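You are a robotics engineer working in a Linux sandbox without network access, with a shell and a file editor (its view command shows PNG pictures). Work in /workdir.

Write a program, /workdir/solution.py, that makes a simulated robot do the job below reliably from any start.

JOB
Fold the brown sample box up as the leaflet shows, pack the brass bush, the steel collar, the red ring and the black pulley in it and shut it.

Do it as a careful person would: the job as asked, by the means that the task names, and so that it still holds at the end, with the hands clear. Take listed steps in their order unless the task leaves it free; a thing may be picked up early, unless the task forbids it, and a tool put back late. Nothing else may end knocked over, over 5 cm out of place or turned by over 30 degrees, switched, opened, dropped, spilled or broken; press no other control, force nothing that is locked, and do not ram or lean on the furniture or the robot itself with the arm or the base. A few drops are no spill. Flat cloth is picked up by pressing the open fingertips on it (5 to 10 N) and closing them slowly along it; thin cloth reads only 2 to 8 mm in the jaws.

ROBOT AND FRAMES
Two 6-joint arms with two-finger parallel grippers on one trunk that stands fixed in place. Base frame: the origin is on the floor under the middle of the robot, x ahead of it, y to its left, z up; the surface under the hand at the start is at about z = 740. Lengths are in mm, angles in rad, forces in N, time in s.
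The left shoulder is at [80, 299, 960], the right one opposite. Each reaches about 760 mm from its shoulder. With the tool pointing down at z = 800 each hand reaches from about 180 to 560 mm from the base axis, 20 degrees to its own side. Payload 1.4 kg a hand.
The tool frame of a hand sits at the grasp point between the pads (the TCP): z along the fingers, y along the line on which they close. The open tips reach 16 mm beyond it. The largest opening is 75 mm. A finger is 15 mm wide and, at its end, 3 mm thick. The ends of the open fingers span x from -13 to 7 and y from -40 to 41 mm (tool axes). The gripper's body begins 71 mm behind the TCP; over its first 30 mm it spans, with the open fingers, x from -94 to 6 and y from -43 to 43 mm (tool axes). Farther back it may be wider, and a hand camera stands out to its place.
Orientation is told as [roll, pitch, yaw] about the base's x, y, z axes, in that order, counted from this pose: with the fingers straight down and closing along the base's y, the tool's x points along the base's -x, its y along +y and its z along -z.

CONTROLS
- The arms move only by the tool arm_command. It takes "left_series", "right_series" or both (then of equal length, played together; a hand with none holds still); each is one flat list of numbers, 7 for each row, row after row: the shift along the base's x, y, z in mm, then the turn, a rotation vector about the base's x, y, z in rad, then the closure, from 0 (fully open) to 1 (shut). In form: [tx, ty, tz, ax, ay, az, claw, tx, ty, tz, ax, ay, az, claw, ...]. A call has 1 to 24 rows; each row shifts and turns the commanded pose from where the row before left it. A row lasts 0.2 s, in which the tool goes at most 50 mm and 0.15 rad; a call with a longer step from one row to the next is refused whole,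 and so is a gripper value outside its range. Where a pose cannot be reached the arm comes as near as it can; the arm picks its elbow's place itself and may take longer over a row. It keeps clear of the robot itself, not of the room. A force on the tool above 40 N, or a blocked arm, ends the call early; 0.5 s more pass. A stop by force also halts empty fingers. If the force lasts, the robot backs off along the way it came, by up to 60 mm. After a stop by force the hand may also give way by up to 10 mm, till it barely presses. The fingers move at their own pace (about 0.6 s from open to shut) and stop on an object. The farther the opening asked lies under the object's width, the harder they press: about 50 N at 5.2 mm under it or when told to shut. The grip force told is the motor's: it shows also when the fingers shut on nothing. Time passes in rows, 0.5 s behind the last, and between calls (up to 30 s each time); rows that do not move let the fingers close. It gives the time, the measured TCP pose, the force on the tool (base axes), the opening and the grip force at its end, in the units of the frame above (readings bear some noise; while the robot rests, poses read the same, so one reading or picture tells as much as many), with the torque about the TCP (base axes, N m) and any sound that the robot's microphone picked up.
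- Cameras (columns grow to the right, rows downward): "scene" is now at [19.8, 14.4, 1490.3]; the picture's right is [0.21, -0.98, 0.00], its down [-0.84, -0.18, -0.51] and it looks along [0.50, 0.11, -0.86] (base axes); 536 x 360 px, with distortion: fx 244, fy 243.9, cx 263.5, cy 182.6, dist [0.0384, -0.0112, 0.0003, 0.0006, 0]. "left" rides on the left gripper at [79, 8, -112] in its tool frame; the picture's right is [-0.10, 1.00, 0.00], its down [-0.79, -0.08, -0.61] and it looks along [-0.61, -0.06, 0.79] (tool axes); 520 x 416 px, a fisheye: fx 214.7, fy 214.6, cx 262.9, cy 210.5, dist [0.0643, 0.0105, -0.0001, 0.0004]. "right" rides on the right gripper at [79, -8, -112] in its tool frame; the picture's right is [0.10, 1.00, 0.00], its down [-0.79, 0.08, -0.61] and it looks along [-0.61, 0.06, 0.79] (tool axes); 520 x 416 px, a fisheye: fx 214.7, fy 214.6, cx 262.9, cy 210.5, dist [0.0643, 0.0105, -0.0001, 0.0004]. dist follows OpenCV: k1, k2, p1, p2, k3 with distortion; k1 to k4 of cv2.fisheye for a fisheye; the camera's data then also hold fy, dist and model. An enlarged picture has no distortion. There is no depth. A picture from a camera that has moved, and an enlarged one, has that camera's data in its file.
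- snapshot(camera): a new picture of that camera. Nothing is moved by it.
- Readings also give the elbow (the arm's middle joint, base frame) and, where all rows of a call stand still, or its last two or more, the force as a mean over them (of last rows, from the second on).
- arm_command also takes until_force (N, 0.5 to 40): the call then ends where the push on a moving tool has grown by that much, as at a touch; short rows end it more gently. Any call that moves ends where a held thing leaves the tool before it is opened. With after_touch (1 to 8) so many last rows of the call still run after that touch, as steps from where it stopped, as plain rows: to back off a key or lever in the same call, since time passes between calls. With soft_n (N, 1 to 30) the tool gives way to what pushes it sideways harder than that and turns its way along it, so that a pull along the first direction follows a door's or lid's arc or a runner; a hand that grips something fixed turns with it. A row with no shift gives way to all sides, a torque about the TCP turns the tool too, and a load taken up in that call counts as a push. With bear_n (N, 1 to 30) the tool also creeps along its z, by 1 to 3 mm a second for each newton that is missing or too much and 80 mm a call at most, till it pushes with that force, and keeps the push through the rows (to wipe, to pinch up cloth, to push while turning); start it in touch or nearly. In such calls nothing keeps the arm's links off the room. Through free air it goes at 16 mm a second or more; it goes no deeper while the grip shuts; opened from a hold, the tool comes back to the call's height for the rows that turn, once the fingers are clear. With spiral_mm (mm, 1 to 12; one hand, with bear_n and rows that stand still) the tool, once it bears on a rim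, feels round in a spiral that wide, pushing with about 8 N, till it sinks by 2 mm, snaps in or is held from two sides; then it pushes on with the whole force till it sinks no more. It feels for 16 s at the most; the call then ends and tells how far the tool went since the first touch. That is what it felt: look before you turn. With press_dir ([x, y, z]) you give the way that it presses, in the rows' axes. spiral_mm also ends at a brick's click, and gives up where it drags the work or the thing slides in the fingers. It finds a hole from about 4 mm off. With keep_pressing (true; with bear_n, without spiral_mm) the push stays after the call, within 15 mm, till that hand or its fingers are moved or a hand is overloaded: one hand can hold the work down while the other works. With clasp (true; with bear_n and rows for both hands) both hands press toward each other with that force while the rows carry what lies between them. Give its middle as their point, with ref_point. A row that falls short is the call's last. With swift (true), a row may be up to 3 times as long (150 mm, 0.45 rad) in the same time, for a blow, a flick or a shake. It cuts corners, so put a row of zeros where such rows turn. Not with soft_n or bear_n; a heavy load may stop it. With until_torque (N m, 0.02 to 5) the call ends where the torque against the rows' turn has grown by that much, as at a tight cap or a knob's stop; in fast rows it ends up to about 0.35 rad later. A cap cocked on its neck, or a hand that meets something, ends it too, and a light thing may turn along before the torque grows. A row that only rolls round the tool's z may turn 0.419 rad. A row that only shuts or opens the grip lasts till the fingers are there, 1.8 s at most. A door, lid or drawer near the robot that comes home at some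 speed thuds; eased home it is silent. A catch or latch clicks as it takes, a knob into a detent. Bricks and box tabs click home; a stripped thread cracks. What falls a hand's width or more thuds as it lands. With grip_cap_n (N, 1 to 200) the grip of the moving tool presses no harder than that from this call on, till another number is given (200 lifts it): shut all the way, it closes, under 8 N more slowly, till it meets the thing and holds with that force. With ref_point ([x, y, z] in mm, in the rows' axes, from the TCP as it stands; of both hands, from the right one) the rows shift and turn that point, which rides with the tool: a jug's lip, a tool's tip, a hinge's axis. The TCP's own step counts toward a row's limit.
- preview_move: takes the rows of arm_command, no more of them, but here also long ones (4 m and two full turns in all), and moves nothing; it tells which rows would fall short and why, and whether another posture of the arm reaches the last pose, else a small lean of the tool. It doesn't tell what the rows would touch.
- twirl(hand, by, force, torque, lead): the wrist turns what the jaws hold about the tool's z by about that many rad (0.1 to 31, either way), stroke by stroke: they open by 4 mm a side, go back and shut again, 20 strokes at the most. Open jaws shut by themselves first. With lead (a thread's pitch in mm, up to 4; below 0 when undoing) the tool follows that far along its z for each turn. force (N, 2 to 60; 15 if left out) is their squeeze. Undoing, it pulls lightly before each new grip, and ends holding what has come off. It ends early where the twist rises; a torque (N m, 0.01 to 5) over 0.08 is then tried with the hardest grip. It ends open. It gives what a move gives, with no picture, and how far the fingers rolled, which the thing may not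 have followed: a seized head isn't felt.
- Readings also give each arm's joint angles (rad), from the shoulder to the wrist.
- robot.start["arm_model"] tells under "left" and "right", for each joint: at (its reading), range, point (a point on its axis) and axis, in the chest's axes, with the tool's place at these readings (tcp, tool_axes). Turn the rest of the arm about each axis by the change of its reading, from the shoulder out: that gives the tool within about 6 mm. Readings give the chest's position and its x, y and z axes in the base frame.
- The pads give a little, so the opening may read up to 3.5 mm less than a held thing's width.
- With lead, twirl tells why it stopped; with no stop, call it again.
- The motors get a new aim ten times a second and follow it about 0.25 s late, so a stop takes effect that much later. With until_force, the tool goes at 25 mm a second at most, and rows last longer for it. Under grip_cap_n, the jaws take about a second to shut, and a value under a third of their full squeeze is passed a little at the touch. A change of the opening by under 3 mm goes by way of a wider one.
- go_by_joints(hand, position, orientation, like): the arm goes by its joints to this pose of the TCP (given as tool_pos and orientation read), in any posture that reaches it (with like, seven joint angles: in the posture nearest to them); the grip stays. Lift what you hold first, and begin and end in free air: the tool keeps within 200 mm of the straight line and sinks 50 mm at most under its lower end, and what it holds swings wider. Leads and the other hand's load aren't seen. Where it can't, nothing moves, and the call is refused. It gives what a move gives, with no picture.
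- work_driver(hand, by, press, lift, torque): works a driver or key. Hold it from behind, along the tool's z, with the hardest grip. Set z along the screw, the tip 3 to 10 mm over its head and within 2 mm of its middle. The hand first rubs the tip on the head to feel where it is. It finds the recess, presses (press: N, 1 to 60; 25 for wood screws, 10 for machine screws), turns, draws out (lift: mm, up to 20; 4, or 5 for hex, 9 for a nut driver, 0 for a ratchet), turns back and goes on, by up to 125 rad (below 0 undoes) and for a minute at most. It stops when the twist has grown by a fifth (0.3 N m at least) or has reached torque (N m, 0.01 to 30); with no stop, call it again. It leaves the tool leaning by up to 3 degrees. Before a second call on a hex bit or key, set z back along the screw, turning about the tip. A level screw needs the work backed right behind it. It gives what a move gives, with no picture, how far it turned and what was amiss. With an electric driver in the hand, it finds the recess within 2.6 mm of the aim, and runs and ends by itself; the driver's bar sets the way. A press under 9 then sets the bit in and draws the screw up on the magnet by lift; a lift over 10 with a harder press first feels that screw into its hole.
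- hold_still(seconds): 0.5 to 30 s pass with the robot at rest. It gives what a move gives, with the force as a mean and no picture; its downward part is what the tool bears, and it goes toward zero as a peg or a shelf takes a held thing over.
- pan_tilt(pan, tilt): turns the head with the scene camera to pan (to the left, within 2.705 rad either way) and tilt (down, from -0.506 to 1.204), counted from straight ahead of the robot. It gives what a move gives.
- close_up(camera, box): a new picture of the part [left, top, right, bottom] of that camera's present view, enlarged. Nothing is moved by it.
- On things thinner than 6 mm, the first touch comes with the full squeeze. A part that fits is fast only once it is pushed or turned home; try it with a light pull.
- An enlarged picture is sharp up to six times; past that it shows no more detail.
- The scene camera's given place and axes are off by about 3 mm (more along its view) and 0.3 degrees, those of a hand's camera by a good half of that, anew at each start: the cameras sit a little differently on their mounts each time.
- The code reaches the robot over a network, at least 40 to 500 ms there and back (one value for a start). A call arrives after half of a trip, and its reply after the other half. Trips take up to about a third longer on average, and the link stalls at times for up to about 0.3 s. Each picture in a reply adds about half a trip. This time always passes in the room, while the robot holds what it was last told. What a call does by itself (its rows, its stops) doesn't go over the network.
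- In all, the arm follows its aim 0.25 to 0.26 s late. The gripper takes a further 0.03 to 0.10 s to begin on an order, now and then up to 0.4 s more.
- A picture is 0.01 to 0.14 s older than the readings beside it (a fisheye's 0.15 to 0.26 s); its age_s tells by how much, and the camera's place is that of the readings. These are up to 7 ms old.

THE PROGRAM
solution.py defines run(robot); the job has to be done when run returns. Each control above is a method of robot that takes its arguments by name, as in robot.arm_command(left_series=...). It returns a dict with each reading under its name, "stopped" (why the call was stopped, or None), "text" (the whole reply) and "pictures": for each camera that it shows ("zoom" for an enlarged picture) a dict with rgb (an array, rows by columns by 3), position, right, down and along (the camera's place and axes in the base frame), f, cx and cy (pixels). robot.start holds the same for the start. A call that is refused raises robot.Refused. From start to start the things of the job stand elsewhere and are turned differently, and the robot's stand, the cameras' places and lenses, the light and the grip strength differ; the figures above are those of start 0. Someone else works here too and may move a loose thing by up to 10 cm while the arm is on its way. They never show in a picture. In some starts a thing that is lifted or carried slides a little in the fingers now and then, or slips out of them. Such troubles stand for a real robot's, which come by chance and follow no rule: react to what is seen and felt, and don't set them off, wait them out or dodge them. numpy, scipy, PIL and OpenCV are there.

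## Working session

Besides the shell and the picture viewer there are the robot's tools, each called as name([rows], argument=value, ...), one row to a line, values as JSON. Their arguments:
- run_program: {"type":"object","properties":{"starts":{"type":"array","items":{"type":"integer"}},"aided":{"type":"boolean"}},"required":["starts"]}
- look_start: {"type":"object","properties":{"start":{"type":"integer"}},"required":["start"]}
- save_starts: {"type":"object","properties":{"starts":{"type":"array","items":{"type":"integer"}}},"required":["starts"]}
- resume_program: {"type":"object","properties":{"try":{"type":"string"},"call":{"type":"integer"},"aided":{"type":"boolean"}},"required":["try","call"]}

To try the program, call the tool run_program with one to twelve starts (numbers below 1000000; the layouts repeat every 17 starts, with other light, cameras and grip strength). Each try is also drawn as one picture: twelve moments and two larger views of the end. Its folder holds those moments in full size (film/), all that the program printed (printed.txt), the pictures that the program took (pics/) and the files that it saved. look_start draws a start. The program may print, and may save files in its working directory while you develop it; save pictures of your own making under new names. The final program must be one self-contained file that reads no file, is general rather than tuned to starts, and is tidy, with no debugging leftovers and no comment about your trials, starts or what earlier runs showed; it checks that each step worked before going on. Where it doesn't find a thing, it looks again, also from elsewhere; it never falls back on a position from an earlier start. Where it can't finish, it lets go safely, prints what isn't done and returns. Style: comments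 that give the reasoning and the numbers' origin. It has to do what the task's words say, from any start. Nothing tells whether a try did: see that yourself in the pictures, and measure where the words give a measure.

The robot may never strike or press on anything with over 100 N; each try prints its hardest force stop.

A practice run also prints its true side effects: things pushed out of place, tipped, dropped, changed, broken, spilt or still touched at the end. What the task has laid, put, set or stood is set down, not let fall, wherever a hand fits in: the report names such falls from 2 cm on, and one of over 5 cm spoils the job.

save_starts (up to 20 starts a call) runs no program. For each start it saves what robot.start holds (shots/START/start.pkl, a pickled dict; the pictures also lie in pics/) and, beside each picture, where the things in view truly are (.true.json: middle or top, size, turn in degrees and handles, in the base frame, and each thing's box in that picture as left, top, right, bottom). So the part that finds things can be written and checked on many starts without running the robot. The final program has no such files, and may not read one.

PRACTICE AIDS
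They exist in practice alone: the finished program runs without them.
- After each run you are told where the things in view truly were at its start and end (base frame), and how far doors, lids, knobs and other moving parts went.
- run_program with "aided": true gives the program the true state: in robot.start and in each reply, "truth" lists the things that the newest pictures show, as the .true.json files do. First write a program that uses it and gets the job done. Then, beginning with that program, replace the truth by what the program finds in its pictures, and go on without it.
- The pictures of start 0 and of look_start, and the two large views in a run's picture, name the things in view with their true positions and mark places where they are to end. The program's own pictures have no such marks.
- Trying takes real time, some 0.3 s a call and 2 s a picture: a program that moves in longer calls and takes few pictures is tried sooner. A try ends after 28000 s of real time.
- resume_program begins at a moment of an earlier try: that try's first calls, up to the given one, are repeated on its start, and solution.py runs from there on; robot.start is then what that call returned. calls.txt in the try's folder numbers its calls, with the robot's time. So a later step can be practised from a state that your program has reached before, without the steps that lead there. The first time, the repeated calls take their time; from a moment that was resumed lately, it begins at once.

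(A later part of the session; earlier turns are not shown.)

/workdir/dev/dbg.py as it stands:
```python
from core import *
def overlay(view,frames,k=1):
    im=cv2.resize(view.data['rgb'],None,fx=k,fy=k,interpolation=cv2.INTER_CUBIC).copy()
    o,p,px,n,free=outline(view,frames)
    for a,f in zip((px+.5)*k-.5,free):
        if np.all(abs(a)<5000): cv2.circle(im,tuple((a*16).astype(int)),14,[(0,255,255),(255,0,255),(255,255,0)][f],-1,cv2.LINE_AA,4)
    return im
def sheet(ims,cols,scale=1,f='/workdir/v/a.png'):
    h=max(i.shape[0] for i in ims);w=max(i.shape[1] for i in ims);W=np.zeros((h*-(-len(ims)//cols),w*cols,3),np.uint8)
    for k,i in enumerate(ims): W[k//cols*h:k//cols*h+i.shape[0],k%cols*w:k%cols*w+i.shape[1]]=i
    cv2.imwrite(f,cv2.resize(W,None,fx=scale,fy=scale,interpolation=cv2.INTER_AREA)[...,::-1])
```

```bash
cd /workdir; cat dev/rig.py; cat dev/lab.py
```

```text
import re
from core import *

# ---------------------------------------------------------------- moving

TIP = np.array([0, 0, 16.])                         # end of the shut fingers, in the tool frame
STIFFNESS = np.array([80, 80, 80, 10, 10, 10]) * 1e3  # N mm per rad, from how far a pushing arm trails its aim
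DOWN = np.diag([-1., 1, -1])                        # tool axes with the fingers straight down


class Trouble(Exception):
    """A move or a step did not go as planned."""


def leaning(yaw, lean=0, toward=0):
    """Tool turned by yaw about the vertical, its body then leant toward a compass direction (all degrees)."""
    return from_vector(rad(lean) * turn(Z, rad(toward)) @ Y) @ turn(Z, rad(yaw)) @ DOWN


class Rig:
    """The robot, with what has been seen of its errors and of the box."""

    def __init__(self, robot):
        self.robot, self.reply = robot, robot.start
        chest = np.array(robot.start['chest position'])
        self.chains = {h: Chain(robot.start['arm_model'][h], chest) for h in HANDS}
        self.box = Tracker(self.chains)
        self.sent = {h: read_pose(self.reply, h) for h in HANDS}
        self.opening = {h: 75. for h in HANDS}
        self.lag = {h: np.zeros(6) for h in HANDS}
        self.clicks = 0

    def call(self, name, **arguments):
        reply = getattr(self.robot, name)(**arguments)
        self.reply = {**self.reply, **reply}
        self.clicks += sum(line.count('click') for line in re.findall(r'heard:.*', reply['text']))
        return reply

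    def joints(self, hand):
        read = np.array(self.reply[hand + '_joint angles'])[Chain.USED]
        return self.chains[hand].inverse(*read_pose(self.reply, hand), read)[0]

    def width(self, hand):
        return self.reply[hand + '_grip_width']

    def where(self, hand, at=TIP):
        """True place of a point of the tool, and the tool's true axes."""
        p, R = self.chains[hand].forward(self.joints(hand) + self.box.offsets(hand))[:2]
        return p + R @ at, R

    def picture(self, camera):
        picture = self.call('snapshot', camera=camera)['pictures'][camera]
        return self.box.view(picture, camera, self.joints(camera) if camera in HANDS else None)

    def look(self, camera):
        """Bring the box up to date from a new picture; the head camera helps where a hand's has lost it."""
        for eye in (camera, 'scene', camera):
            if self.box.follow(self.picture(eye)) and eye == camera:
                return
        raise Trouble('the box is not recognised')

    def solve(self, hand, point, R, at=TIP):
        """True joint angles that put the tool point `at` on `point`; None where there are none."""
        now = self.joints(hand)
        for seed in (now, np.r_[now[:5], 0]):
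            q, miss = self.chains[hand].inverse(point - R @ at, R, seed)
            if miss < 1:
                return q

    def reaches(self, hand, poses, spare=0.06):
        """Whether all (point, R) are within reach with `spare` rad left in each joint for sag and pushing."""
        low, high = self.chains[hand].range.T + self.box.offsets(hand)
        solutions = (self.solve(hand, *pose) for pose in poses)
        return all(q is not None and (q > low + spare).all() and (q < high - spare).all() for q in solutions)

    def aim(self, hand, point, R, at=TIP, force=None, moment=0, opening=None):
        """The pose to send so that the tool point `at` truly comes to `point` and exerts a force (N) and a
        moment (N mm) there: the joints are springs, so each is sent its torque's worth beyond the place."""
        chain, q = self.chains[hand], self.solve(hand, point, R, at)
        if q is None:
            raise Trouble(f'the {hand} hand does not reach {np.round(point)}')
        if force is not None:
            points, axes = chain.forward(q)[2:]
            q = q + (axes * (np.cross(point - points, force) + moment)).sum(1) / STIFFNESS
        return *chain.forward(q - self.box.offsets(hand) + self.lag[hand])[:2], opening

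    def rows(self, hand, way, step, spin):
        (p, R), opening, rows = self.sent[hand], self.opening[hand], []
        for p1, R1, opening1 in way:
            opening1 = opening if opening1 is None else opening1
            swing = to_vector(R1 @ R.T)
            n = int(max(1, np.ceil(np.linalg.norm(p1 - p) / step), np.ceil(np.linalg.norm(swing) / spin)))
            # The fingers open in step with the way, but shut in one go: only that gives their full squeeze.
            first = min(opening1, max(opening, self.width(hand))) if opening1 > opening else opening1
            rows += [[*(p1 - p) / n, *swing / n, 1 - w / 75] for w in np.linspace(first, opening1, n + 1)[1:]]
            p, R, opening = p1, R1, opening1
        return rows

    def move(self, ways, step=45, spin=0.14, **options):
        """Send each hand along its way, a list of aims, by at most `step` mm and `spin` rad a row."""
        series = {h: self.rows(h, way, step, spin) for h, way in ways.items()}
        count = max(map(len, series.values()))
        for rows in series.values():
            rows += [[0] * 6 + rows[-1][6:]] * (count - len(rows))
        for first in range(0, count, 24):
            part = {h: np.array(rows[first:first + 24]) for h, rows in series.items()}
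            reply = self.call('arm_command', **{h + '_series': rows.ravel().tolist() for h, rows in part.items()},
                              **options)
            for h, rows in part.items():
                p, R = self.sent[h]
                for row in rows:
                    p, R = p + row[:3], from_vector(row[3:6]) @ R
                self.sent[h], self.opening[h] = (p, R), 75 * (1 - rows[-1, 6])
            if 'commanded pose is now the measured' in reply['text']:
                # A stop takes the load off both arms; one that only holds the work down has to bear on it again.
                idle = {h: [(*self.sent[h], None)] for h in HANDS if h not in ways}
                self.sent = {h: read_pose(reply, h) for h in HANDS}
                if idle:
                    self.move(idle, step=6)
            short = np.array(re.findall(r'short by ([\d.]+) mm and ([\d.]+) rad', reply['text']) or [[0, 0]], float)
            if reply['stopped'] or (short.max(0) > [2, 0.12]).any():
                raise Trouble(reply['stopped'] or 'a pose was out of reach')

    def push(self, hand, way, **options):
        """A move on which card may spring out of the jaws: that stops the robot, but here it is no loss."""
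        for _ in range(4):
            try:
                return self.move({hand: way}, **options)
            except Trouble as trouble:
                if 'left the tool' not in str(trouble):
                    raise
                way = way[-1:]

    def wait(self, seconds):
        self.call('hold_still', seconds=seconds)

    def grip(self, hand, opening, **options):
        self.move({hand: [(*self.sent[hand], opening)]}, **options)

    def route(self, hand, point, R, at=TIP, opening=None, clear=70):
        """Aims that take the hand up till its tips are `clear` mm over the bench, across and down to a pose.
        The way across is straight in the joints, so that no joint meets its end on it."""
        chain = self.chains[hand]

        def raised(p, R):
            return p + Z * max(0, TABLE + clear - (p + R @ TIP)[2]), R

        goal = self.aim(hand, point, R, at, opening=opening)
        first = chain.inverse(*raised(*self.sent[hand]), self.joints(hand))[0]
        last = chain.inverse(*raised(*goal[:2]), self.solve(hand, point, R, at))[0]
        count = int(abs(last - first).max() / 0.4) + 2
        way = [(*raised(*chain.forward(q)[:2]), None) for q in np.linspace(first, last, count)]
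        return way[:-1] + [(*way[-1][:2], opening), goal]

    def learn_lag(self, hand):
        """In free air the gap between the aim and the reading is sag and friction; later aims allow for it."""
        q = self.joints(hand)
        self.lag[hand] = self.chains[hand].inverse(*self.sent[hand], q)[0] - q

    def travel(self, hand, point, R, at=TIP, opening=None, clear=70):
        self.move({hand: self.route(hand, point, R, at, opening, clear)}, grip_cap_n=200)
        self.learn_lag(hand)

    def settle(self, hand, point, R, at=TIP, within=1.5, tries=2):
        """Go the last bit to a pose in free air and work off what sag and friction leave of the way."""
        for _ in range(tries):
            self.move({hand: [self.aim(hand, point, R, at)]}, step=15)
            self.learn_lag(hand)
            if np.linalg.norm(self.where(hand, at)[0] - point) < within:
                break

    def insist(self, hand, point, R, at, force, moment=0, within=2.5):
        """Under load the soft arm stops short of a place: aim beyond it by what is missing, 12 mm at most."""
        beyond = np.zeros(3)
        for _ in range(2):
            missing = point - self.where(hand, at)[0]
            if np.linalg.norm(missing) < within:
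                break
            beyond += unit(missing) * min(np.linalg.norm(missing), 6)
            self.move({hand: [self.aim(hand, point + beyond, R, at, force, moment)]}, step=8)
"""Development wrapper: log, truth, overlays, resume."""
import pickle, glob, os, time, traceback
import rig as _rig
from rig import *
from dbg import overlay
np.set_printoptions(precision=1,suppress=True,linewidth=200)
LOG=open('log.txt','w')
def log(*a): print(*a,file=LOG,flush=True)
SHORT={'right side':'side+','left side':'side-','right front ear':'front ear+','left front ear':'front ear-','right back ear':'back ear+','left back ear':'back ear-','front wall':'front','wall top':'top','inner wall':'inner','back wall':'back','lid':'lid','lid flap':'flap','right lid wing':'wing+','left lid wing':'wing-'}
AB={n:''.join(w[0] for w in n.split())+(n[-1] if n[-1] in '+-' else n[1]) for n in HINGES}
START=int(os.getcwd().split('start')[-1]) if 'start' in os.getcwd() else -1
CUR=[None];_follow=Tracker.follow
def follow(box,view):
    r=_follow(box,view);s=CUR[0]
    if s: cv2.imwrite(f'ov{s.n:03d}.png',overlay(view,box.frames())[...,::-1]);log('  look',view.camera,'%.2f %d d%d'%box.share,s.state())
    return r
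Tracker.follow=follow
class Lab(Rig):
    def __init__(s,robot):
        s.clicks=0;s.truth={};s.n=0;s.rec=[];s.np=0;s.resumed=False
        if robot.start['t']>0.5:
            r=robot.start;best=(1e9,)
            for f in sorted(glob.glob(f'/workdir/runs/*start{START}/state.pkl'))[-40:]:
                fh=open(f,'rb')
                while True:
                    try: key,blob=pickle.load(fh)
                    except Exception: break
                    d=abs(r['t']-key[0])*.05+sum(np.linalg.norm(np.array(r[h+'_tool_pos'])-k) for h,k in zip(HANDS,key[1:]))
                    if d<=best[0]+1e-9: best=(d,blob,f)
            s.__dict__.update(pickle.loads(best[1]));s.robot=robot;s.reply={**s.reply,**r};s.resumed=True;log('resumed',round(best[0],2),best[2],'call',s.n)
        else: Rig.__init__(s,robot)
        s.note(robot.start)
    def note(s,r):
        for t in r.get('truth',[]): s.truth[t['name']]=t
        now={t['name']:t for t in r.get('truth',[])}
        if now: s.fresh=set(now)
        if 'brown sample box lid' in now and 'brown sample box' in now and 'brown sample box back wall' not in now:
            d=np.array(now['brown sample box lid']['pivot'])-now['brown sample box']['centre'];n='brown sample box back wall'
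            s.truth[n]={'now':deg(np.arctan2(d[2]-125*np.sin(rad(now['brown sample box']['tilt'])),np.hypot(*d[:2])-76.5))};s.fresh.add(n)
    def save(s):
        s.job={k:v for k,v in s.jobref.__dict__.items() if k not in('rig','box')};d={k:v for k,v in s.__dict__.items() if k not in('robot','reply','jobref')};d['reply']={k:v for k,v in s.reply.items() if k not in('pictures','truth','text')}
        with open('state.pkl','ab') as f: pickle.dump(((s.reply['t'],*[np.array(s.reply[h+'_tool_pos']) for h in HANDS]),pickle.dumps(d)),f)
    def call(s,name,**k):
        s.save()
        r=Rig.call(s,name,**k);s.n+=1;s.note(r)
        if name in('arm_command','hold_still'):
            extra=[l for l in r['text'].split('\n') if l and not l.startswith(('t:','left_','right_','chest','head','left joints','right joints','stops so far'))]
            if extra: log('   >',s.n,' | '.join(extra)[:220])
        return r
    def ta(s): return {SHORT[n[17:]]:t['now'] for n,t in s.truth.items() if 'now' in t and n[17:] in SHORT}
    def tpose(s):
        b=s.truth['brown sample box'];return np.array([*b['centre'][:2],rad(b['yaw'])])
    def state(s):
        p=s.box.pose;ta=s.ta();A=s.box.angles;o=f"#{s.n} t{s.reply['t']:.0f} box {p[0]:.0f},{p[1]:.0f},{deg(p[2])%360:.0f}"
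        if 'brown sample box' in s.truth:
            b=s.truth['brown sample box'];o+=f" (true {b['centre'][0]:.0f},{b['centre'][1]:.0f},{b['yaw']%360:.0f} z{b['centre'][2]-740:.0f} tilt{b['tilt']})"
        return o+' '+' '.join(f"{AB[n]}={A[n]:.0f}"+(f"({ta[n]:.0f})" if n in ta else '') for n in HINGES if abs(A[n])>2 or abs(ta.get(n,0))>2)
    def picture(s,camera):
        view=Rig.picture(s,camera)
        pickle.dump((view.data,camera,view.q,s.box.x,s.box.P,s.box.grey,s.ta()),open(f'view{s.n:03d}.pkl','wb'))
        CUR[0]=s;return view
    def report(s,h,name,tag):
        r=s.reply;ta={SHORT[n[17:]]:t['now'] for n,t in s.truth.items() if 'now' in t and n[17:] in SHORT and n in s.fresh};log('   ',s.n,tag,name,'w%.1f g%.0f'%(s.width(h),r[h+'_grip_force']),'F',np.array(r[h+'_force']),'M',np.array(r[h+'_moment'])*10,' '.join(f'{AB[n]}={a:.1f}' for n,a in ta.items() if abs(a)>2 and (n==name or n in ancestry(name) or name in ancestry(n) or name=='front' and n[:4] in('side','fron') or name=="lid" and n[:4]!="fron" and n not in("top","inner"))))
    def snap(s,camera,box=None):
        picture=(s.call('snapshot',camera=camera)['pictures'][camera] if box is None else s.call('close_up',camera=camera,box=box)['pictures']['zoom'])
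        cv2.imwrite(f'ov{s.n:03d}.png',picture['rgb'][...,::-1])
def guarded(f):
    def run(robot):
        from steps import Folder
        g=Lab(robot);job=Folder(g)
        if g.resumed: job.__dict__.update(g.job);job.rig=g;job.box=g.box
        g.jobref=job
        try: f(g,job)
        except Exception: log(''.join(l+'\n' for l in traceback.format_exc().split('\n')[-14:] if '^^' not in l and '~~' not in l))
        g.save();log('END',g.state())
    return run
```

```bash
cd /workdir; sed -n 1,330p dev/steps.py
```

```text
from rig import *

# ---------------------------------------------------------------- folding

KEPT, MOST = 0.56, 77.0   # a crease keeps this share of a fold held for some seconds, and at most this angle
CREASE_MOMENT = 250.0     # N mm that a long crease resists with


def polar(r, degrees):
    return r * np.array([np.cos(rad(degrees)), np.sin(rad(degrees))])


class Crease:
    """The upright plane across a crease whose parent lies on the bench, and a gripper that closes within it.

    Points are (outward, up) from the crease. The gripper's tilt is in degrees, body inward positive. The hand
    camera is on the side `camera` along the crease, and the body may be pitched that way to gain reach.
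    """

    def __init__(self, rig, name, camera, along=0, pitch=0):
        panel, (R, t) = PANELS[name], rig.box.frames()['floor']
        self.out, self.axis, self.width = R @ panel.out, R @ panel.axis, panel.width
        x = self.axis * np.sign(self.axis @ camera)
        self.origin = R @ panel.at + t + along * x
        self.upright = turn(np.cross(Z, x), rad(pitch)) @ np.c_[x, np.cross(-Z, x), -Z]
        self.outer = np.sign(self.upright[:, 1] @ self.out)
        self.corner = 6 * min(1, pitch / 5)

    def point(self, outward, up):
        return self.origin + outward * self.out + up * Z

    def way(self, outward, up):
        return outward * self.out + up * Z

    def tool(self, tilt):
        return turn(self.axis, rad(tilt)) @ self.upright

    def tip(self, outward):
        """The lowest corner of a fingertip that is so far outward of the gripper's middle."""
        return np.array([self.corner, self.outer * outward, 16])


class Folder:
    def __init__(self, rig):
        self.rig, self.box = rig, rig.box

    def find_box(self):
        rig, box = self.rig, self.box
        view = box.view(rig.reply['pictures']['scene'], 'scene')
        box.search(view, (410, 0), 240, rad(np.arange(0, 360, 8)))
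        box.fit(view, (6, 4, 3, 2))
        for hand in HANDS:
            box.fit(box.view(rig.reply['pictures'][hand], hand, rig.joints(hand)))
        lid_right = np.cos(box.pose[2]) < 0
        self.lead, self.rear = HANDS if lid_right else HANDS[::-1]
        self.far, self.near = '-+' if lid_right else '+-'
        grid = np.mgrid[150:420:2, -400:401:20, :1].transpose(1, 2, 3, 0)[:, :, 0] + TABLE * Z
        tint = np.nan_to_num(view.sample(view.tint, view.project(grid)))
        self.edge = grid[np.argmax((tint < -0.17).mean(1) > 0.25), 0, 0]
        self.station = np.array([max(self.edge + 95, 385.), 110 if lid_right else -110, np.pi if lid_right else 0])

    @staticmethod
    def own(hand):
        return Y if hand == 'left' else -Y

    def on_box(self, u, v, z, pose=None):
        pose = self.box.pose if pose is None else pose
        return np.array([*pose[:2], TABLE]) + turn(Z, pose[2]) @ [u, v, z]

    def park(self, *hands):
        self.rig.move({h: self.rig.route(h, 290 * X + 320 * self.own(h) + 900 * Z, DOWN, clear=130) for h in hands})

    def drag(self):
        rig, box = self.rig, self.box
        toward = np.cos(box.pose[2])
        u = np.clip((390 - box.pose[0]) / toward, -55, 55)
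        spots = {self.lead: (u, -140), self.rear: (u, 230)}
        tools = {h: leaning(0, 25, 90 * self.own(h)[1]) for h in HANDS}

        def aims(z, pose=None, force=None):
            return {h: rig.aim(h, self.on_box(*spots[h], z, pose), tools[h], force=force and force(h)) for h in HANDS}

        rig.move({h: rig.route(h, self.on_box(*spots[h], 30), tools[h], opening=0) for h in HANDS})
        for h in HANDS:
            rig.learn_lag(h)
        rig.look(self.lead)
        rig.look(self.rear)
        rig.move({h: [a] for h, a in aims(12).items()}, step=12)
        rig.move({h: [a] for h, a in aims(3, force=lambda h: -6 * Z).items()}, step=4)
        for _ in range(3):
            start = box.pose.copy()
            gap = self.station - start
            gap[2] = (gap[2] + np.pi) % (2 * np.pi) - np.pi
            if np.hypot(*gap[:2]) < 9 and abs(gap[2]) < 0.035:
                break
            before = sum(rig.where(h)[0] for h in HANDS), rig.where('left')[0] - rig.where('right')[0]
            way = [aims(3, start + gap * k, lambda h: 3.3 * unit(self.on_box(*spots[h], 0, self.station)
                                                                 - self.on_box(*spots[h], 0)) - 6 * Z)
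                   for k in np.linspace(0, 1, 5)]
            rig.move({h: [a[h] for a in way] for h in HANDS}, step=15)
            line = rig.where('left')[0] - rig.where('right')[0]
            spin = np.arctan2(np.cross(before[1], line)[2], before[1] @ line)
            middle = sum(rig.where(h)[0] for h in HANDS) / 2
            centre = middle + turn(Z, spin) @ (self.on_box(0, 0, 0) - before[0] / 2)
            box.forget(np.arange(3), [*centre[:2], start[2] + spin], [6, 6, 0.03])
            rig.look(self.lead)
        rig.move({h: [aims(3, force=lambda h: -3 * Z)[h], aims(50)[h]] for h in HANDS}, step=15)
        box.loosen(15, 0.03)

    def across(self, hand, name, poses, along=0):
        """The way of standing over a crease that reaches all (outward, up, tilt) with the least pitch."""
        lengthwise = name[-1] in '+-'
        # At the front the fingers' broad backs have to clear the ears, which takes some pitch.
        for pitch in (0, 10, 20, 30, 38)[2 * (name == 'inner'):]:
            how = dict(camera=self.own(hand) if lengthwise else -X, along=along, pitch=pitch)
            c = Crease(self.rig, name, **how)
            if self.rig.reaches(hand, [(c.point(r, z), c.tool(tilt)) for r, z, tilt in poses]):
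                return how
        raise Trouble(f'the {hand} hand does not reach the {name}')

    def bend(self, name):
        angles = self.box.angles
        return angles[name] + (angles['top'] if name == 'inner' else 0)

    @staticmethod
    def span(name):
        """From the crease to the free edge; the inner wall is taken between its tabs."""
        return 47 if name == 'inner' else PANELS[name].width

    def expect(self, name, angle, spread=10):
        if name == 'inner':
            # Of the two creases beside the narrow top strip, the inner one takes nearly all of a fold.
            self.box.set_angle('top', angle / 8, 3)
            angle *= 7 / 8
        self.box.set_angle(name, angle, spread)
        self.box.loosen(5, 0.03)

    def roll(self, hand, name, along=0, tilts=(16, 48), goal=44):
        """Fold a panel up with one hand: one fingertip holds the parent down, the other pad squeezes the
        panel's edge, and the hand rocks over the first tip. Each stroke starts from what the last one left."""
        rig, rest, width = self.rig, max(0, self.bend(name)), self.span(name)
        flat = rest < 4
        if flat:
            # The pad has only the card's 3 mm to bite on: it takes a hard squeeze, and a short stroke.
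            inside, strokes, tilt, press, squeeze = min(66 - width, 22), 1, tilts[0], 23, 15 - 2 * (name == 'inner')
        else:
            inside, strokes, tilt, press, squeeze = 5 + 6 * (name == 'inner'), 3, tilts[1], 13, 12
        opening = inside + width + 9
        hover = polar(width, rest)[1] + 22
        how = self.across(hand, name, [(15, hover, -3), (15, 0, -3), (-5, 10, tilt)], along)
        c = Crease(rig, name, **how)
        rig.travel(hand, c.point(-inside, hover), c.tool(-3), c.tip(-opening / 2), opening)
        rig.look(hand)
        if abs(self.bend(name) - rest) > 6 or flat and self.bend(name) > 6:
            return
        c = Crease(rig, name, **how)

        def on_tip(a, w, press=0, moment=0, up=1.5, opening=None):
            return rig.aim(hand, c.point(-inside, up), c.tool(a), c.tip(-w / 2), -press * Z, moment * c.axis, opening)

        def squeezed(a):
            """Opening and fold at a tilt, with the edge sticking to the pad."""
            meets = np.arcsin(min(1, (inside * np.sin(rad(a)) + polar(width, rest)[1] + 3) / width))
            return inside * np.cos(rad(a)) + width * np.cos(meets), a + deg(meets)

        rig.settle(hand, c.point(-inside, 10), c.tool(-3), c.tip(-opening / 2))
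        rig.move({hand: [on_tip(-3, opening, 4, -100)]}, step=3)
        for _ in range(strokes):
            span = squeezed(-3)[0]
            rig.move({hand: [on_tip(-3, opening, 8, -100)]}, step=20)
            # A moment brings the outer tip down on the bench too; it is eased till that tip slides to the edge.
            for moment in (-650, -300, 0, 250) if flat else (-100,):
                rig.move({hand: [on_tip(-3, span, min(press, 20), moment)]}, step=20)
                rig.grip(hand, span - 8 if flat else 0, grip_cap_n=10)
                rig.report(hand, name, 'shut')
                if rig.width(hand) < span + 2:
                    break
            if rig.width(hand) < 15:
                rest = max(rest, goal + 5)
                break
            way = [on_tip(-3, span, press, max(moment, -200) * flat, opening=0)] * (1 + 2 * flat)
            way += [on_tip(a, squeezed(a)[0], press, CREASE_MOMENT) for a in np.linspace(0, tilt, 5)[1:]]
            try:
                rig.move({hand: way}, step=15, spin=0.05 if flat else 0.1, grip_cap_n=squeeze)
                rig.wait(1.5 if flat else 2)
            except Trouble:
                break
            rig.report(hand, name, 'held')
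            slipped = rig.width(hand) < 15
            rest = max(rest, KEPT * squeezed(tilt * (0.5 if slipped and flat else 1))[1] - 3)
            rig.move({hand: [on_tip(tilt, rig.width(hand), 8, CREASE_MOMENT / 2),
                             on_tip(0.8 * tilt, opening, 8, opening=opening)]}, step=25)
            if rest > goal:
                break
        rig.grip(hand, opening)
        rig.move({hand: [on_tip(0.3 * tilt, opening, up=12), on_tip(0, opening, up=60)]}, step=25)
        self.expect(name, rest)
        rig.look(hand)

    def take_hold(self, hand, name, how, tilt):
        """Straddle a raised panel and shut on it, which brings it into line with the fingers.
        Returns how far from the crease the fingertips hold it; None if a close look finds it too low."""
        rig, width = self.rig, self.span(name)

        def plan():
            level, out = polar(width, 90 + tilt - self.bend(name))
            r = max(level - 19, 12, (out + 8) * np.tan(rad(-tilt)))
            return level, r, r * out / level - 12, out + 6

        def pose(r, out):
            c = Crease(rig, name, **how)
            return c.point(*(polar(r, 90 + tilt) + polar(out, tilt))), c.tool(tilt), c.tip(0)

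        level, r, inner, outer = plan()
        opening = outer - inner + 4
        rig.travel(hand, *pose(level + 20, outer - opening / 2), opening)
        rig.look(hand)
        level, r, inner, outer = plan()
        if level - r < 9:
            return None
        middle = outer - opening / 2
        rig.settle(hand, *pose(level + 5, middle), tries=1)
        rig.move({hand: [rig.aim(hand, *pose(r, middle))]}, step=8)
        # The edge rises as the panel comes into line and takes the pad along: shut by steps, and rise with it.
        rise = 0.6 * (width - level)
        rig.push(hand, [rig.aim(hand, *pose(r + rise * k ** 2, middle * (1 - k)), opening=opening * (1 - k) + 4 * k)
                        for k in np.linspace(0, 1, 7)[1:]], step=8)
        rig.report(hand, name, 'caught')
        rig.push(hand, [(*rig.sent[hand], 0)])
        rig.report(hand, name, 'pinched')
        if not 1 < rig.width(hand) < 6:
            raise Trouble(f'the {name} is not flat between the fingers')
        return r + rise

    def overfold(self, hand, name, along=0, top=139):
        rig = self.rig
        how = self.across(hand, name, [(25, 60, 0), (-15, 15, top - 90)], along)
        r = self.take_hold(hand, name, how, 0)
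        if r is None:
            return
        c = Crease(rig, name, **how)

        def at(angle, load, r=r):
            return rig.aim(hand, c.point(*polar(r, angle)), c.tool(angle - 90), c.tip(0), -4 * load * Z,
                           CREASE_MOMENT * load * c.axis)

        rig.move({hand: [at(a, 1) for a in np.linspace(90, top, 4)]}, step=15, spin=0.1)
        rig.wait(3)
        rig.report(hand, name, 'over')
        rig.move({hand: [at(110, 0.6), at(90, 0.3)]}, step=20)
        rig.grip(hand, 40)
        rig.move({hand: [at(90, 0, 70)]}, step=20)
        self.expect(name, MOST)
        rig.look(hand)

    def stand_up(self, hand, name, along=0):
        for _ in range(8):
            (self.roll if self.bend(name) < 38 else self.overfold)(hand, name, along)
            if self.bend(name) > 70:
                return
        raise Trouble(f'the {name} does not stay up')

    def raise_front(self):
        rig, hand = self.rig, self.lead
        how = self.across(hand, 'inner', [(45, 25, -45), (-60, 75, 35), (-35, 47, 45)])
        for _ in range(8):
            if self.bend('inner') < 17:
                self.roll(hand, 'inner', 0, (36, 40), 20)
            elif r := self.take_hold(hand, 'inner', how, -45):
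                break
        else:
            raise Trouble('the inner wall does not come up')
        c = Crease(rig, 'front', **how)

        def at(front, top, inner, force=0, heading=0, r=r):
            place = polar(48.5, front) + polar(6, front + top) + polar(r, front + top + inner)
            return rig.aim(hand, c.point(*place), c.tool(front + top + inner - 90), c.tip(0),
                           c.way(*polar(force, heading)), -55 * (force > 0) * c.axis)

        rig.move({hand: [at(f, 14, 31 - f / 8, 5, f + 90) for f in np.linspace(8, 76, 6)]}, step=15)
        rig.report(hand, 'front', 'up r%.0f' % r)
        rig.wait(2)
        rig.move({hand: [at(55, 20, 20, 2, 150)] + [at(28, top, 20, 11, 212) for top in (25, 40, 55, 70, 90)]},
                 step=8, spin=0.1)
        rig.report(hand, 'front', 'top')
        rig.wait(3)
        rig.move({hand: [at(34, 65, 20, 4, 215), at(40, 42, 20)]}, step=12)
        rig.grip(hand, 45)
        rig.move({hand: [at(40, 42, 20, r=75)]}, step=20)
        self.believe(front=(40, 10), top=(50, 10), inner=(12, 2))
        rig.look(hand)

    def believe(self, **angles):
        for name, (angle, spread) in angles.items():
            self.box.set_angle(name, angle, spread)
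        self.box.loosen(5, 0.03)

    def roll_in(self):
        rig, hand = self.rig, self.lead
        how = self.across(hand, 'front', [(75, 70, -30), (10, 55, -30), (-3, 5, 0)])
        c = Crease(rig, 'front', **how)
        front, top, inner = (self.box.angles[name] for name in ('front', 'top', 'inner'))

        def on_wall(front, heading):
            return polar(48.5, front) + polar(6, heading - inner) + polar(32, heading) + polar(1.5, heading - 90)

        def press(*way, tilt=-30, opening=62):
            """Lead the inner fingertip through (outward, up, outward force, upward force); tells its height."""
            tip = c.tip(-opening / 2)
            rig.push(hand, [rig.aim(hand, c.point(*p[:2]), c.tool(tilt), tip, c.way(*p[2:]), 0, opening) for p in way],
                     step=6, spin=0.08)
            rig.report(hand, 'front', '%s %s' % (np.round(way[-1]), ((rig.where(hand, tip)[0] - c.origin) @ np.c_[c.out, Z]).round()))
            return (rig.where(hand, tip)[0] - c.origin)[2]

        rig.travel(hand, c.point(*on_wall(front - 12, front - 12 + top + inner)), c.tool(-30), c.tip(-31), 62, 130)
        rig.look(hand)
        c = Crease(rig, 'front', **how)
        press((*on_wall(front, front + top + inner + 8), -1, -1), (*on_wall(60, 142), -2, -3), (*on_wall(74, 160), -2, -4))
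        press((-34, 55, -2, -5))
        for load in (15, 18, 21, 24, 0):
            if not load:
                raise Trouble('the inner wall does not go down over the ears')
            press((-34, 52, 0, -load))
            press(*[(v, 48, 2, -load) for v in (-28, -21, -14)])
            press((-14, 48, 0, -6), (-24, 48, -2, -6), (-35, 52, -2, -5))
            if press((-35, 52, 0, -10)) < 43:
                break
        for dip, slack in ((35, 14), (45, 6), (55, 3)):
            tip = np.array([-5, 49.5]) + polar(33, 180 + dip) + polar(1.5, 90 + dip)
            line = np.array([2 + slack, min(30, tip[1])]) - tip
```

```bash
cd /workdir; sed -n 330,600p dev/steps.py; cat dev/t18.py dev/st.py dev/lg.sh dev/lid.sh dev/m.py
```

```text
            line = np.array([2 + slack, min(30, tip[1])]) - tip
            press((*tip, 0, -4), tilt=deg(np.arctan2(line[1], line[0])), opening=np.hypot(*line))
        for _ in range(4):
            load = 4
            for _ in range(4):
                above = press((-24, 12, 0, -load), tilt=0, opening=28) - 13
                load += np.clip(0.4 * above, -4, 3)
                if abs(above) < 3.5:
                    break
            if self.seat_tabs(c):
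                break
        else:
            raise Trouble('the tabs do not click into their slots')
        rig.push(hand, [rig.aim(hand, c.point(-3, 90), c.tool(0))], step=20)
        for name in ('front', 'side+', 'side-', 'front ear+', 'front ear-'):
            self.box.set_angle(name, 89.5, 1)
        self.believe(top=(80, 1), inner=(100, 1))
        rig.look(hand)

    def seat_tabs(self, c):
        """Squeeze the foot of the double wall shut, then slide the pads down it under a lighter squeeze."""
        rig, hand, clicks = self.rig, self.lead, self.rig.clicks
        rig.push(hand, [rig.aim(hand, c.point(-3, 12), c.tool(0), opening=0)], step=5)
        rig.push(hand, [(*rig.sent[hand], 0)])
        rig.report(hand, 'front', 'low %s' % ((rig.where(hand)[0] - c.origin) @ np.c_[c.out, Z]).round())
        place = rig.where(hand)[0]
        for force in (8, 20, 26, 30, 33):
            if rig.clicks > clicks or rig.width(hand) > 11:
                break
            rig.push(hand, [rig.aim(hand, place, c.tool(0), force=-force * Z)], step=8, grip_cap_n=20)
            rig.wait(1)
            rig.report(hand, 'front', 'drag %d %.1f' % (force, (rig.where(hand)[0] - c.origin)[2]))
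        rig.push(hand, [rig.aim(hand, rig.where(hand)[0], c.tool(0), force=-2 * Z)], step=15)
        rig.push(hand, [rig.aim(hand, c.point(-8, 14), c.tool(0), opening=28)], step=3, grip_cap_n=200)
        return rig.clicks > clicks

    def hold_down(self, hand, v, force=16):
        rig = self.rig
        R = leaning(0, 25, 90 * self.own(hand)[1])
        rig.travel(hand, self.on_box(0, v, 30), R, opening=0)
        rig.look(hand)
        spot = self.on_box(0, v, 3)
        rig.move({hand: [rig.aim(hand, spot + 9 * Z, R)]}, step=12)
        rig.move({hand: [rig.aim(hand, spot, R, force=-4 * Z)]}, step=4)
        rig.move({hand: [rig.aim(hand, spot, R, force=-force * Z)]}, step=12)

    def let_go(self, hand):
        point, R = self.rig.where(hand)
        self.rig.move({hand: [self.rig.aim(hand, point, R, force=-3 * Z), self.rig.aim(hand, point + 40 * Z, R)]},
                      step=20)

    def fold_ear(self, hand, name, top=138):
        """Pinch an ear from above and turn it about its crease. A push would only lean the side wall over."""
        rig, ear, side = self.rig, PANELS[name], PANELS[name].parent
        sign = np.sign(ear.at[0])

        def grasp(angle, lean=90, up=0):
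            """Fingertips 18 mm down the ear and 35 mm from its crease; the camera swings by the robot's side."""
            R, t = self.box.frames(**{name: angle, side: lean})[name]
            x = unit(R @ ear.out * [1, 1, 0]) * (1 if name[-1] == self.far else -1)
            point = R @ [sign * 119.5, ear.at[1] + 35 * ear.out[1], 0] + t + up * Z
            return point, turn(Z, rad(10 * twist * (angle < 10))) @ np.c_[x, np.cross(-Z, x), -Z]

        twist = np.sign((self.box.frames()[name][0] @ ear.axis)[2])
        start, lean = self.box.angles[name], self.box.angles[side]
        rig.travel(hand, *grasp(start, lean, 45), opening=40, clear=80)
        rig.look(hand)
        start, lean = self.box.angles[name], self.box.angles[side]
        rig.settle(hand, *grasp(start, lean, 26), tries=1)
        rig.move({hand: [rig.aim(hand, *grasp(start, lean))]}, step=10)
        rig.move({hand: [rig.aim(hand, *grasp(max(start, 10)), opening=0)]}, step=4)
        rig.grip(hand, 0)
        rig.report(hand, name, 'pinched')
        if rig.width(hand) < 1:
            raise Trouble(f'the {name} is not between the fingers')
        rig.move({hand: [rig.aim(hand, *grasp(a)) for a in np.linspace(max(start, 10), top, 10)]}, step=12)
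        rig.report(hand, name, 'turned')
        rig.wait(2.5)
        rig.report(hand, name, 'held')
        rig.move({hand: [rig.aim(hand, *grasp(a)) for a in np.linspace(top, 80, 4)]}, step=15)
        rig.grip(hand, 30)
        rig.move({hand: [rig.aim(hand, *grasp(80, 85, 50))]}, step=15)
        self.box.set_angle(name, MOST, 6)
        self.box.set_angle(side, lean, 4)
        self.box.loosen(4, 0.03)
        rig.look(hand)

    def over_floor(self, swung):
        """The lead hand's tool over the floor: at 0 it closes along the back crease with its camera to the front,
        at 1 it has swung round a quarter turn and leans out of the lid's way."""
        front = deg(self.box.pose[2]) - 90
        side = self.own(self.lead)[1]
        return (turn(Y, rad(-12 * swung)) @ leaning(front - 180 + side * 90 * swung, 15 + 25 * swung, front))

    def hold_ears(self):
        """The back ears spring out over the back wall and would wedge it. The lead hand's open fingers draw both
        in, and their tips then stand on the floor, which holds the box down as well."""
        rig, hand = self.rig, self.lead
        rig.travel(hand, self.on_box(0, 108, 70), self.over_floor(0), opening=75, clear=80)
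        rig.look(hand)
        R = self.over_floor(0)
        rig.settle(hand, self.on_box(0, 110, 50), R, tries=1)
        rig.settle(hand, self.on_box(0, 110, 13), R, tries=1)
        rig.settle(hand, self.on_box(0, 52, 13), R)
        rig.snap('scene'); rig.report(hand, 'lid', 'drawn')
        spot = self.on_box(0, 52, 3)
        rig.move({hand: [rig.aim(hand, spot, R, force=-4 * Z)]}, step=4)
        rig.move({hand: [rig.aim(hand, spot, R, force=-12 * Z)]}, step=10)

    def lift_lid(self):
        rig, hand = self.rig, self.rear
        how = self.across(hand, 'flap', [(0, 25, 0), (-60, 140, 25)])
        r = self.take_hold(hand, 'flap', how, 0)
        c = Crease(rig, 'back', **how)

        def at(back, lid, flap, outward=0, up=0, r=r):
            place = polar(48.5, back) + polar(143, back + lid) + polar(r, back + lid + flap)
            return rig.aim(hand, c.point(*place), c.tool(back + lid + flap - 90), c.tip(0), c.way(outward, up))

        rig.push(hand, [at(0, 0, 90, 2, -6)], step=8)
        self.hold_ears()
        for b, l, f in ((3, 3, 85), (12, 8, 78), (22, 10, 74), (33, 10, 72)):
            rig.move({hand: [at(b, l, f, *(polar(2, b + l) + polar(2, b + l + 90)))]}, step=12, spin=0.1)
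            rig.snap('scene'); rig.report(hand, 'lid', 'lift %d' % b)
        rig.wait(2)
        rig.move({hand: [at(22, 6, 76), at(14, 3, 80)]}, step=15)
        rig.grip(hand, 40)
        rig.move({hand: [at(14, 3, 80, r=70)]}, step=20)
        self.believe(back=(13, 5), lid=(4, 4), **{'back ear' + k: (112, 6) for k in '+-'})
        rig.look(hand)

    def on_lid(self, c, back, lid, r=128, off=0, force=0):
        """Aim for the rear hand's shut fingertips on the lid's outer face, r from its crease."""
        place = polar(48.5, back) + polar(r, back + lid) + polar(3 + off, back + lid - 90)
        # Under a low lid the fingers' sloping back carries its corner, so the tips stay that much below it.
        place += polar((143 - r) * np.tan(rad(max(0, 50 - back - lid))), back + lid - 90)
        return c.point(*place), c.tool(-50), TIP, c.way(*polar(force, back + lid + 80))

    def raise_back(self):
        rig, hand = self.rig, self.rear
        c, back, lid = Crease(rig, 'back', -X), self.box.angles['back'], self.box.angles['lid']
        if back + lid < 8:
            raise Trouble('the lid does not stay off the bench')
        corner = polar(48.5, back) + polar(143, back + lid)
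        rig.travel(hand, c.point(*(corner + [30, -10])), c.tool(-50), opening=0, clear=corner[1] + 60)
        rig.move({hand: [rig.aim(hand, *self.on_lid(c, back, lid, off=3))]}, step=12)
        for b in np.linspace(back, 48, 4)[1:]:
            rig.move({hand: [rig.aim(hand, *self.on_lid(c, b, lid + 6, force=2))]}, step=15)
            rig.snap('scene'); rig.report(hand, 'lid', 'up %.0f' % b)
        lead = self.lead
        spot = rig.where(lead)[0]
        rig.move({lead: [rig.aim(lead, spot, self.over_floor(0), force=-10 * Z, opening=0)]})
        rig.grip(lead, 0)
        rig.move({lead: [rig.aim(lead, spot, self.over_floor(k), force=-10 * Z) for k in np.linspace(0, 1, 7)]})
        rig.snap('scene'); rig.report(lead, 'lid', 'swung')
        for b in (60, 72, 84):
            rig.move({hand: [rig.aim(hand, *self.on_lid(c, b, lid + 8, force=2))]}, step=15)
            rig.snap('scene'); rig.report(hand, 'lid', 'up %.0f' % b)
        rig.wait(2)
        rig.move({hand: [rig.aim(hand, *self.on_lid(c, b, lid, off=off)) for b, off in ((75, 0), (60, 0), (45, 10), (42, 40))]},
                 step=25)
        self.believe(back=(40, 6), lid=(1, 2), **{'back ear' + k: (85, 3) for k in '+-'})
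        self.park(hand)
        rig.look('scene')

    def centre_box(self):
        """The lead hand, still on the floor, slides the box to where both hands reach into it, and lets go."""
        rig, hand = self.rig, self.lead
        point, R = rig.where(hand)
        shift = np.r_[self.station[0] - self.box.pose[0], -self.box.pose[1], 0]
        rig.move({hand: [rig.aim(hand, point + k * shift, R, force=2.5 * unit(shift) - 7 * Z) for k in (0, 0.5, 1)]}, step=15)
        self.box.forget(np.arange(2), self.box.pose[:2] + (rig.where(hand)[0] - point)[:2], [5, 5])
        self.box.loosen(0, 0.08)
        self.let_go(hand)
        self.park(hand)
        rig.look('scene')

    def hold_front(self):
        """The lead hand takes the box by its double wall."""
        rig, hand = self.rig, self.lead
        c = Crease(rig, 'front', -X)
        rig.travel(hand, c.point(-3, 80), c.tool(0), opening=34, clear=90)
        rig.look(hand)
        c = Crease(rig, 'front', -X)
        rig.settle(hand, c.point(-3, 62), c.tool(0), tries=1)
        rig.move({hand: [rig.aim(hand, c.point(-3, 30), c.tool(0))]}, step=12)
        rig.grip(hand, 0)
        rig.report(hand, 'front', 'pinched')
        if not 5 < rig.width(hand) < 12:
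            raise Trouble('the front wall is not between the fingers')
        rig.push(hand, [rig.aim(hand, c.point(-3, 30), c.tool(0), force=-5 * Z)], step=8)

    def shut(self):
        rig, lead, rear = self.rig, self.lead, self.rear
        c = Crease(rig, 'back', -X)
        rig.travel(rear, c.point(120, 215), c.tool(-25), opening=0, clear=215)
        self.believe(back=(self.box.angles['back'] - 3, 6))
        rig.look(rear)
        self.hold_front()
        c, back, lid = Crease(rig, 'back', -X), self.box.angles['back'], self.box.angles['lid']
        rig.move({rear: [rig.aim(rear, c.point(*(polar(215, back + lid) + [15, 25])), c.tool(-45)),
                         rig.aim(rear, *self.on_lid(c, back, lid, 175, 12)[:2]), rig.aim(rear, *self.on_lid(c, back, lid, off=6))]}, step=25)
        rig.move({rear: [rig.aim(rear, *self.on_lid(c, b, lid + 9, 122, force=2)) for b in np.linspace(back, 90, 5)]}, step=15)
        rig.snap('scene'); rig.report(rear, 'lid', 'upright')

        rig.move({rear: [self.over(18, 2, 1), self.over(28, 1.5, 2)]}, step=12)
        self.shut2()

    def over(self, lid, forward, down, r=120):
        c = Crease(self.rig, 'back', -X)
        place = polar(48.5, 90) + polar(r, 90 + lid) + polar(3, lid)
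        return self.rig.aim(self.rear, c.point(*place), c.tool(-50 + lid / 9), TIP, c.way(-forward, -down))

    def shut2(self):
        rig, lead, rear = self.rig, self.lead, self.rear
        f = Crease(rig, 'front', -X)
        way = [(1.5, 30, 0, 9), (1.5, 32, -8, 20), (1.5, 38, -28, 26), (1.5, 40, -50, 26)]
        rig.push(lead, [rig.aim(lead, f.point(*p[:2]), f.tool(p[2]), f.tip(p[3] / 2), -f.out, opening=p[3]) for p in way], step=8, spin=0.1)
        rig.snap('scene'); rig.report(rear, 'lid', 'stop')
        rig.move({rear: [self.over(38, 1, 2)]}, step=8)
        self.shut3()

    def tuck_wings(self):
        """The wings spring out and land on the side walls. Nudged in, one stays in while the other bears the lid;
        that one is then held by friction, so the press on the lid is eased step by step till it slips in too."""
        rig, lead, rear = self.rig, self.lead, self.rear
        f = Crease(rig, 'front', -X)

        def press(force):
            rig.move({rear: [rig.aim(rear, spot, leant, force=force * f.way(0.3, -1))]}, step=8)

        def beside(u, ahead=0):
            return self.on_box(int(k + '1') * u, -16 - ahead, 92 + ahead / 3), R, at

        for attempt, k in enumerate((self.far, self.near) * 3):
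            if k == self.far:
                R, at = f.tool(-50), np.array([6, 0, 14.])
            else:
                R, at = Crease(rig, 'side' + k, self.own(lead), pitch=30).tool(-20), TIP
            spot, leant = rig.where(rear)
            press(7)
            rig.move({lead: [rig.aim(lead, *beside(112, 85)), rig.aim(lead, *beside(112, 20))]})
            rig.learn_lag(lead)
            rig.look(lead)
            rig.settle(lead, *beside(108), tries=1)
            rig.move({lead: [rig.aim(lead, *beside(88), force=(1 + (attempt > 0)) * unit(beside(0)[0] - beside(1)[0]))]}, step=5)
            for eased in (7, 5, 3.5, 2)[:1 + 3 * (attempt > 0)]:
                press(eased)
                rig.snap('scene'); rig.report(rear, 'lid', 'wing%s eased %.1f' % (k, eased))
                press(8)
                sunk = (rig.where(rear)[0] - spot) @ np.c_[f.out, -Z]
                rig.snap('scene'); rig.report(rear, 'lid', 'sunk %s' % sunk)
                if sunk.min() > 4:
                    break
            rig.move({lead: [rig.aim(lead, *beside(104))]}, step=4)
            rig.move({lead: [rig.aim(lead, *beside(112, 20)), rig.aim(lead, *beside(112, 85))]})
            if sunk.min() > 4:
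                return
        raise Trouble('the wings do not go into the box')

    def shut3(self):
        rig, lead, rear = self.rig, self.lead, self.rear
        f = Crease(rig, 'front', -X)
        rig.move({rear: [self.over(42, 1, 4)]}, step=4)
        rig.move({lead: [rig.aim(lead, f.point(25, 62), f.tool(-50), opening=26), rig.aim(lead, f.point(35, 110), f.tool(-50), opening=0)]}, step=15)
        self.believe(back=(90, 1), lid=(42, 2), **{'back ear' + k: (90, 1) for k in '+-'})
        self.tuck_wings()
        rig.snap('scene'); rig.report(rear, 'lid', 'tucked')
import sys
from st import *
f=open(f'/workdir/runs/{sys.argv[1]}/state.pkl','rb');h=sys.argv[2];lo,hi=map(int,sys.argv[3:5])
while True:
    try: key,blob=pickle.load(f)
    except Exception: break
    d=pickle.loads(blob)
    if not lo<=d['n']<=hi: continue
    g=Rig.__new__(Rig);g.__dict__.update(d);p,R=g.where(h);P=g.box.pose;T=turn(Z,P[2])
    print(d['n'],(p-[*P[:2],TABLE])@T,'x',R[:,0]@T*10,'z',R[:,2]@T*10,'F',np.array(d['reply'][h+'_force'])@T,'w',d['reply'][h+'_grip_width'])
"""load a logged state as an offline rig"""
import sys,pickle,numpy as np
sys.path.insert(0,'/workdir/dev')
from steps import *
np.set_printoptions(precision=1,suppress=True,linewidth=200)
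def load(run,n=None):
    f=open(f'/workdir/runs/{run}/state.pkl','rb');d=None
    while True:
        try: key,blob=pickle.load(f)
        except Exception: break
        d=pickle.loads(blob)
        if n is not None and d['n']>=n: break
    g=Rig.__new__(Rig);g.__dict__.update(d);j=Folder(g);j.__dict__.update(d['job']);j.rig=g;j.box=g.box
    return g,j
#!/bin/bash
# lg.sh run [grep-pattern] [width]
for d in /workdir/runs/$1*; do echo "#### $d"; grep -E "${2:-.}" $d/log.txt | sed 's/  look //; s/ z[0-2] tilt0//' | cut -c1-${3:-200}; done
#!/bin/bash
/workdir/dev/lg.sh $1 "${2:-.}" 330 | sed -E 's/ (fr|to|in|s[+-]|fe[+-])=[-0-9.]+(\([-0-9]+\))?//g'
# montage: m.py cols scale files...
import sys
from PIL import Image, ImageDraw
cols=int(sys.argv[1]);sc=float(sys.argv[2]);fs=sys.argv[3:]
ims=[Image.open(f).convert('RGB') for f in fs]
ims=[i.resize((int(i.size[0]*sc),int(i.size[1]*sc)),Image.LANCZOS) for i in ims]
w=max(i.size[0] for i in ims);h=max(i.size[1] for i in ims)
W=Image.new('RGB',(w*cols,h*((len(ims)+cols-1)//cols)))
for k,i in enumerate(ims):
    ImageDraw.Draw(i).text((3,3),fs[k].split('/')[-1][:-4],fill=(255,255,0));W.paste(i,((k%cols)*w,(k//cols)*h))
W.save('/workdir/v/a.png')
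```

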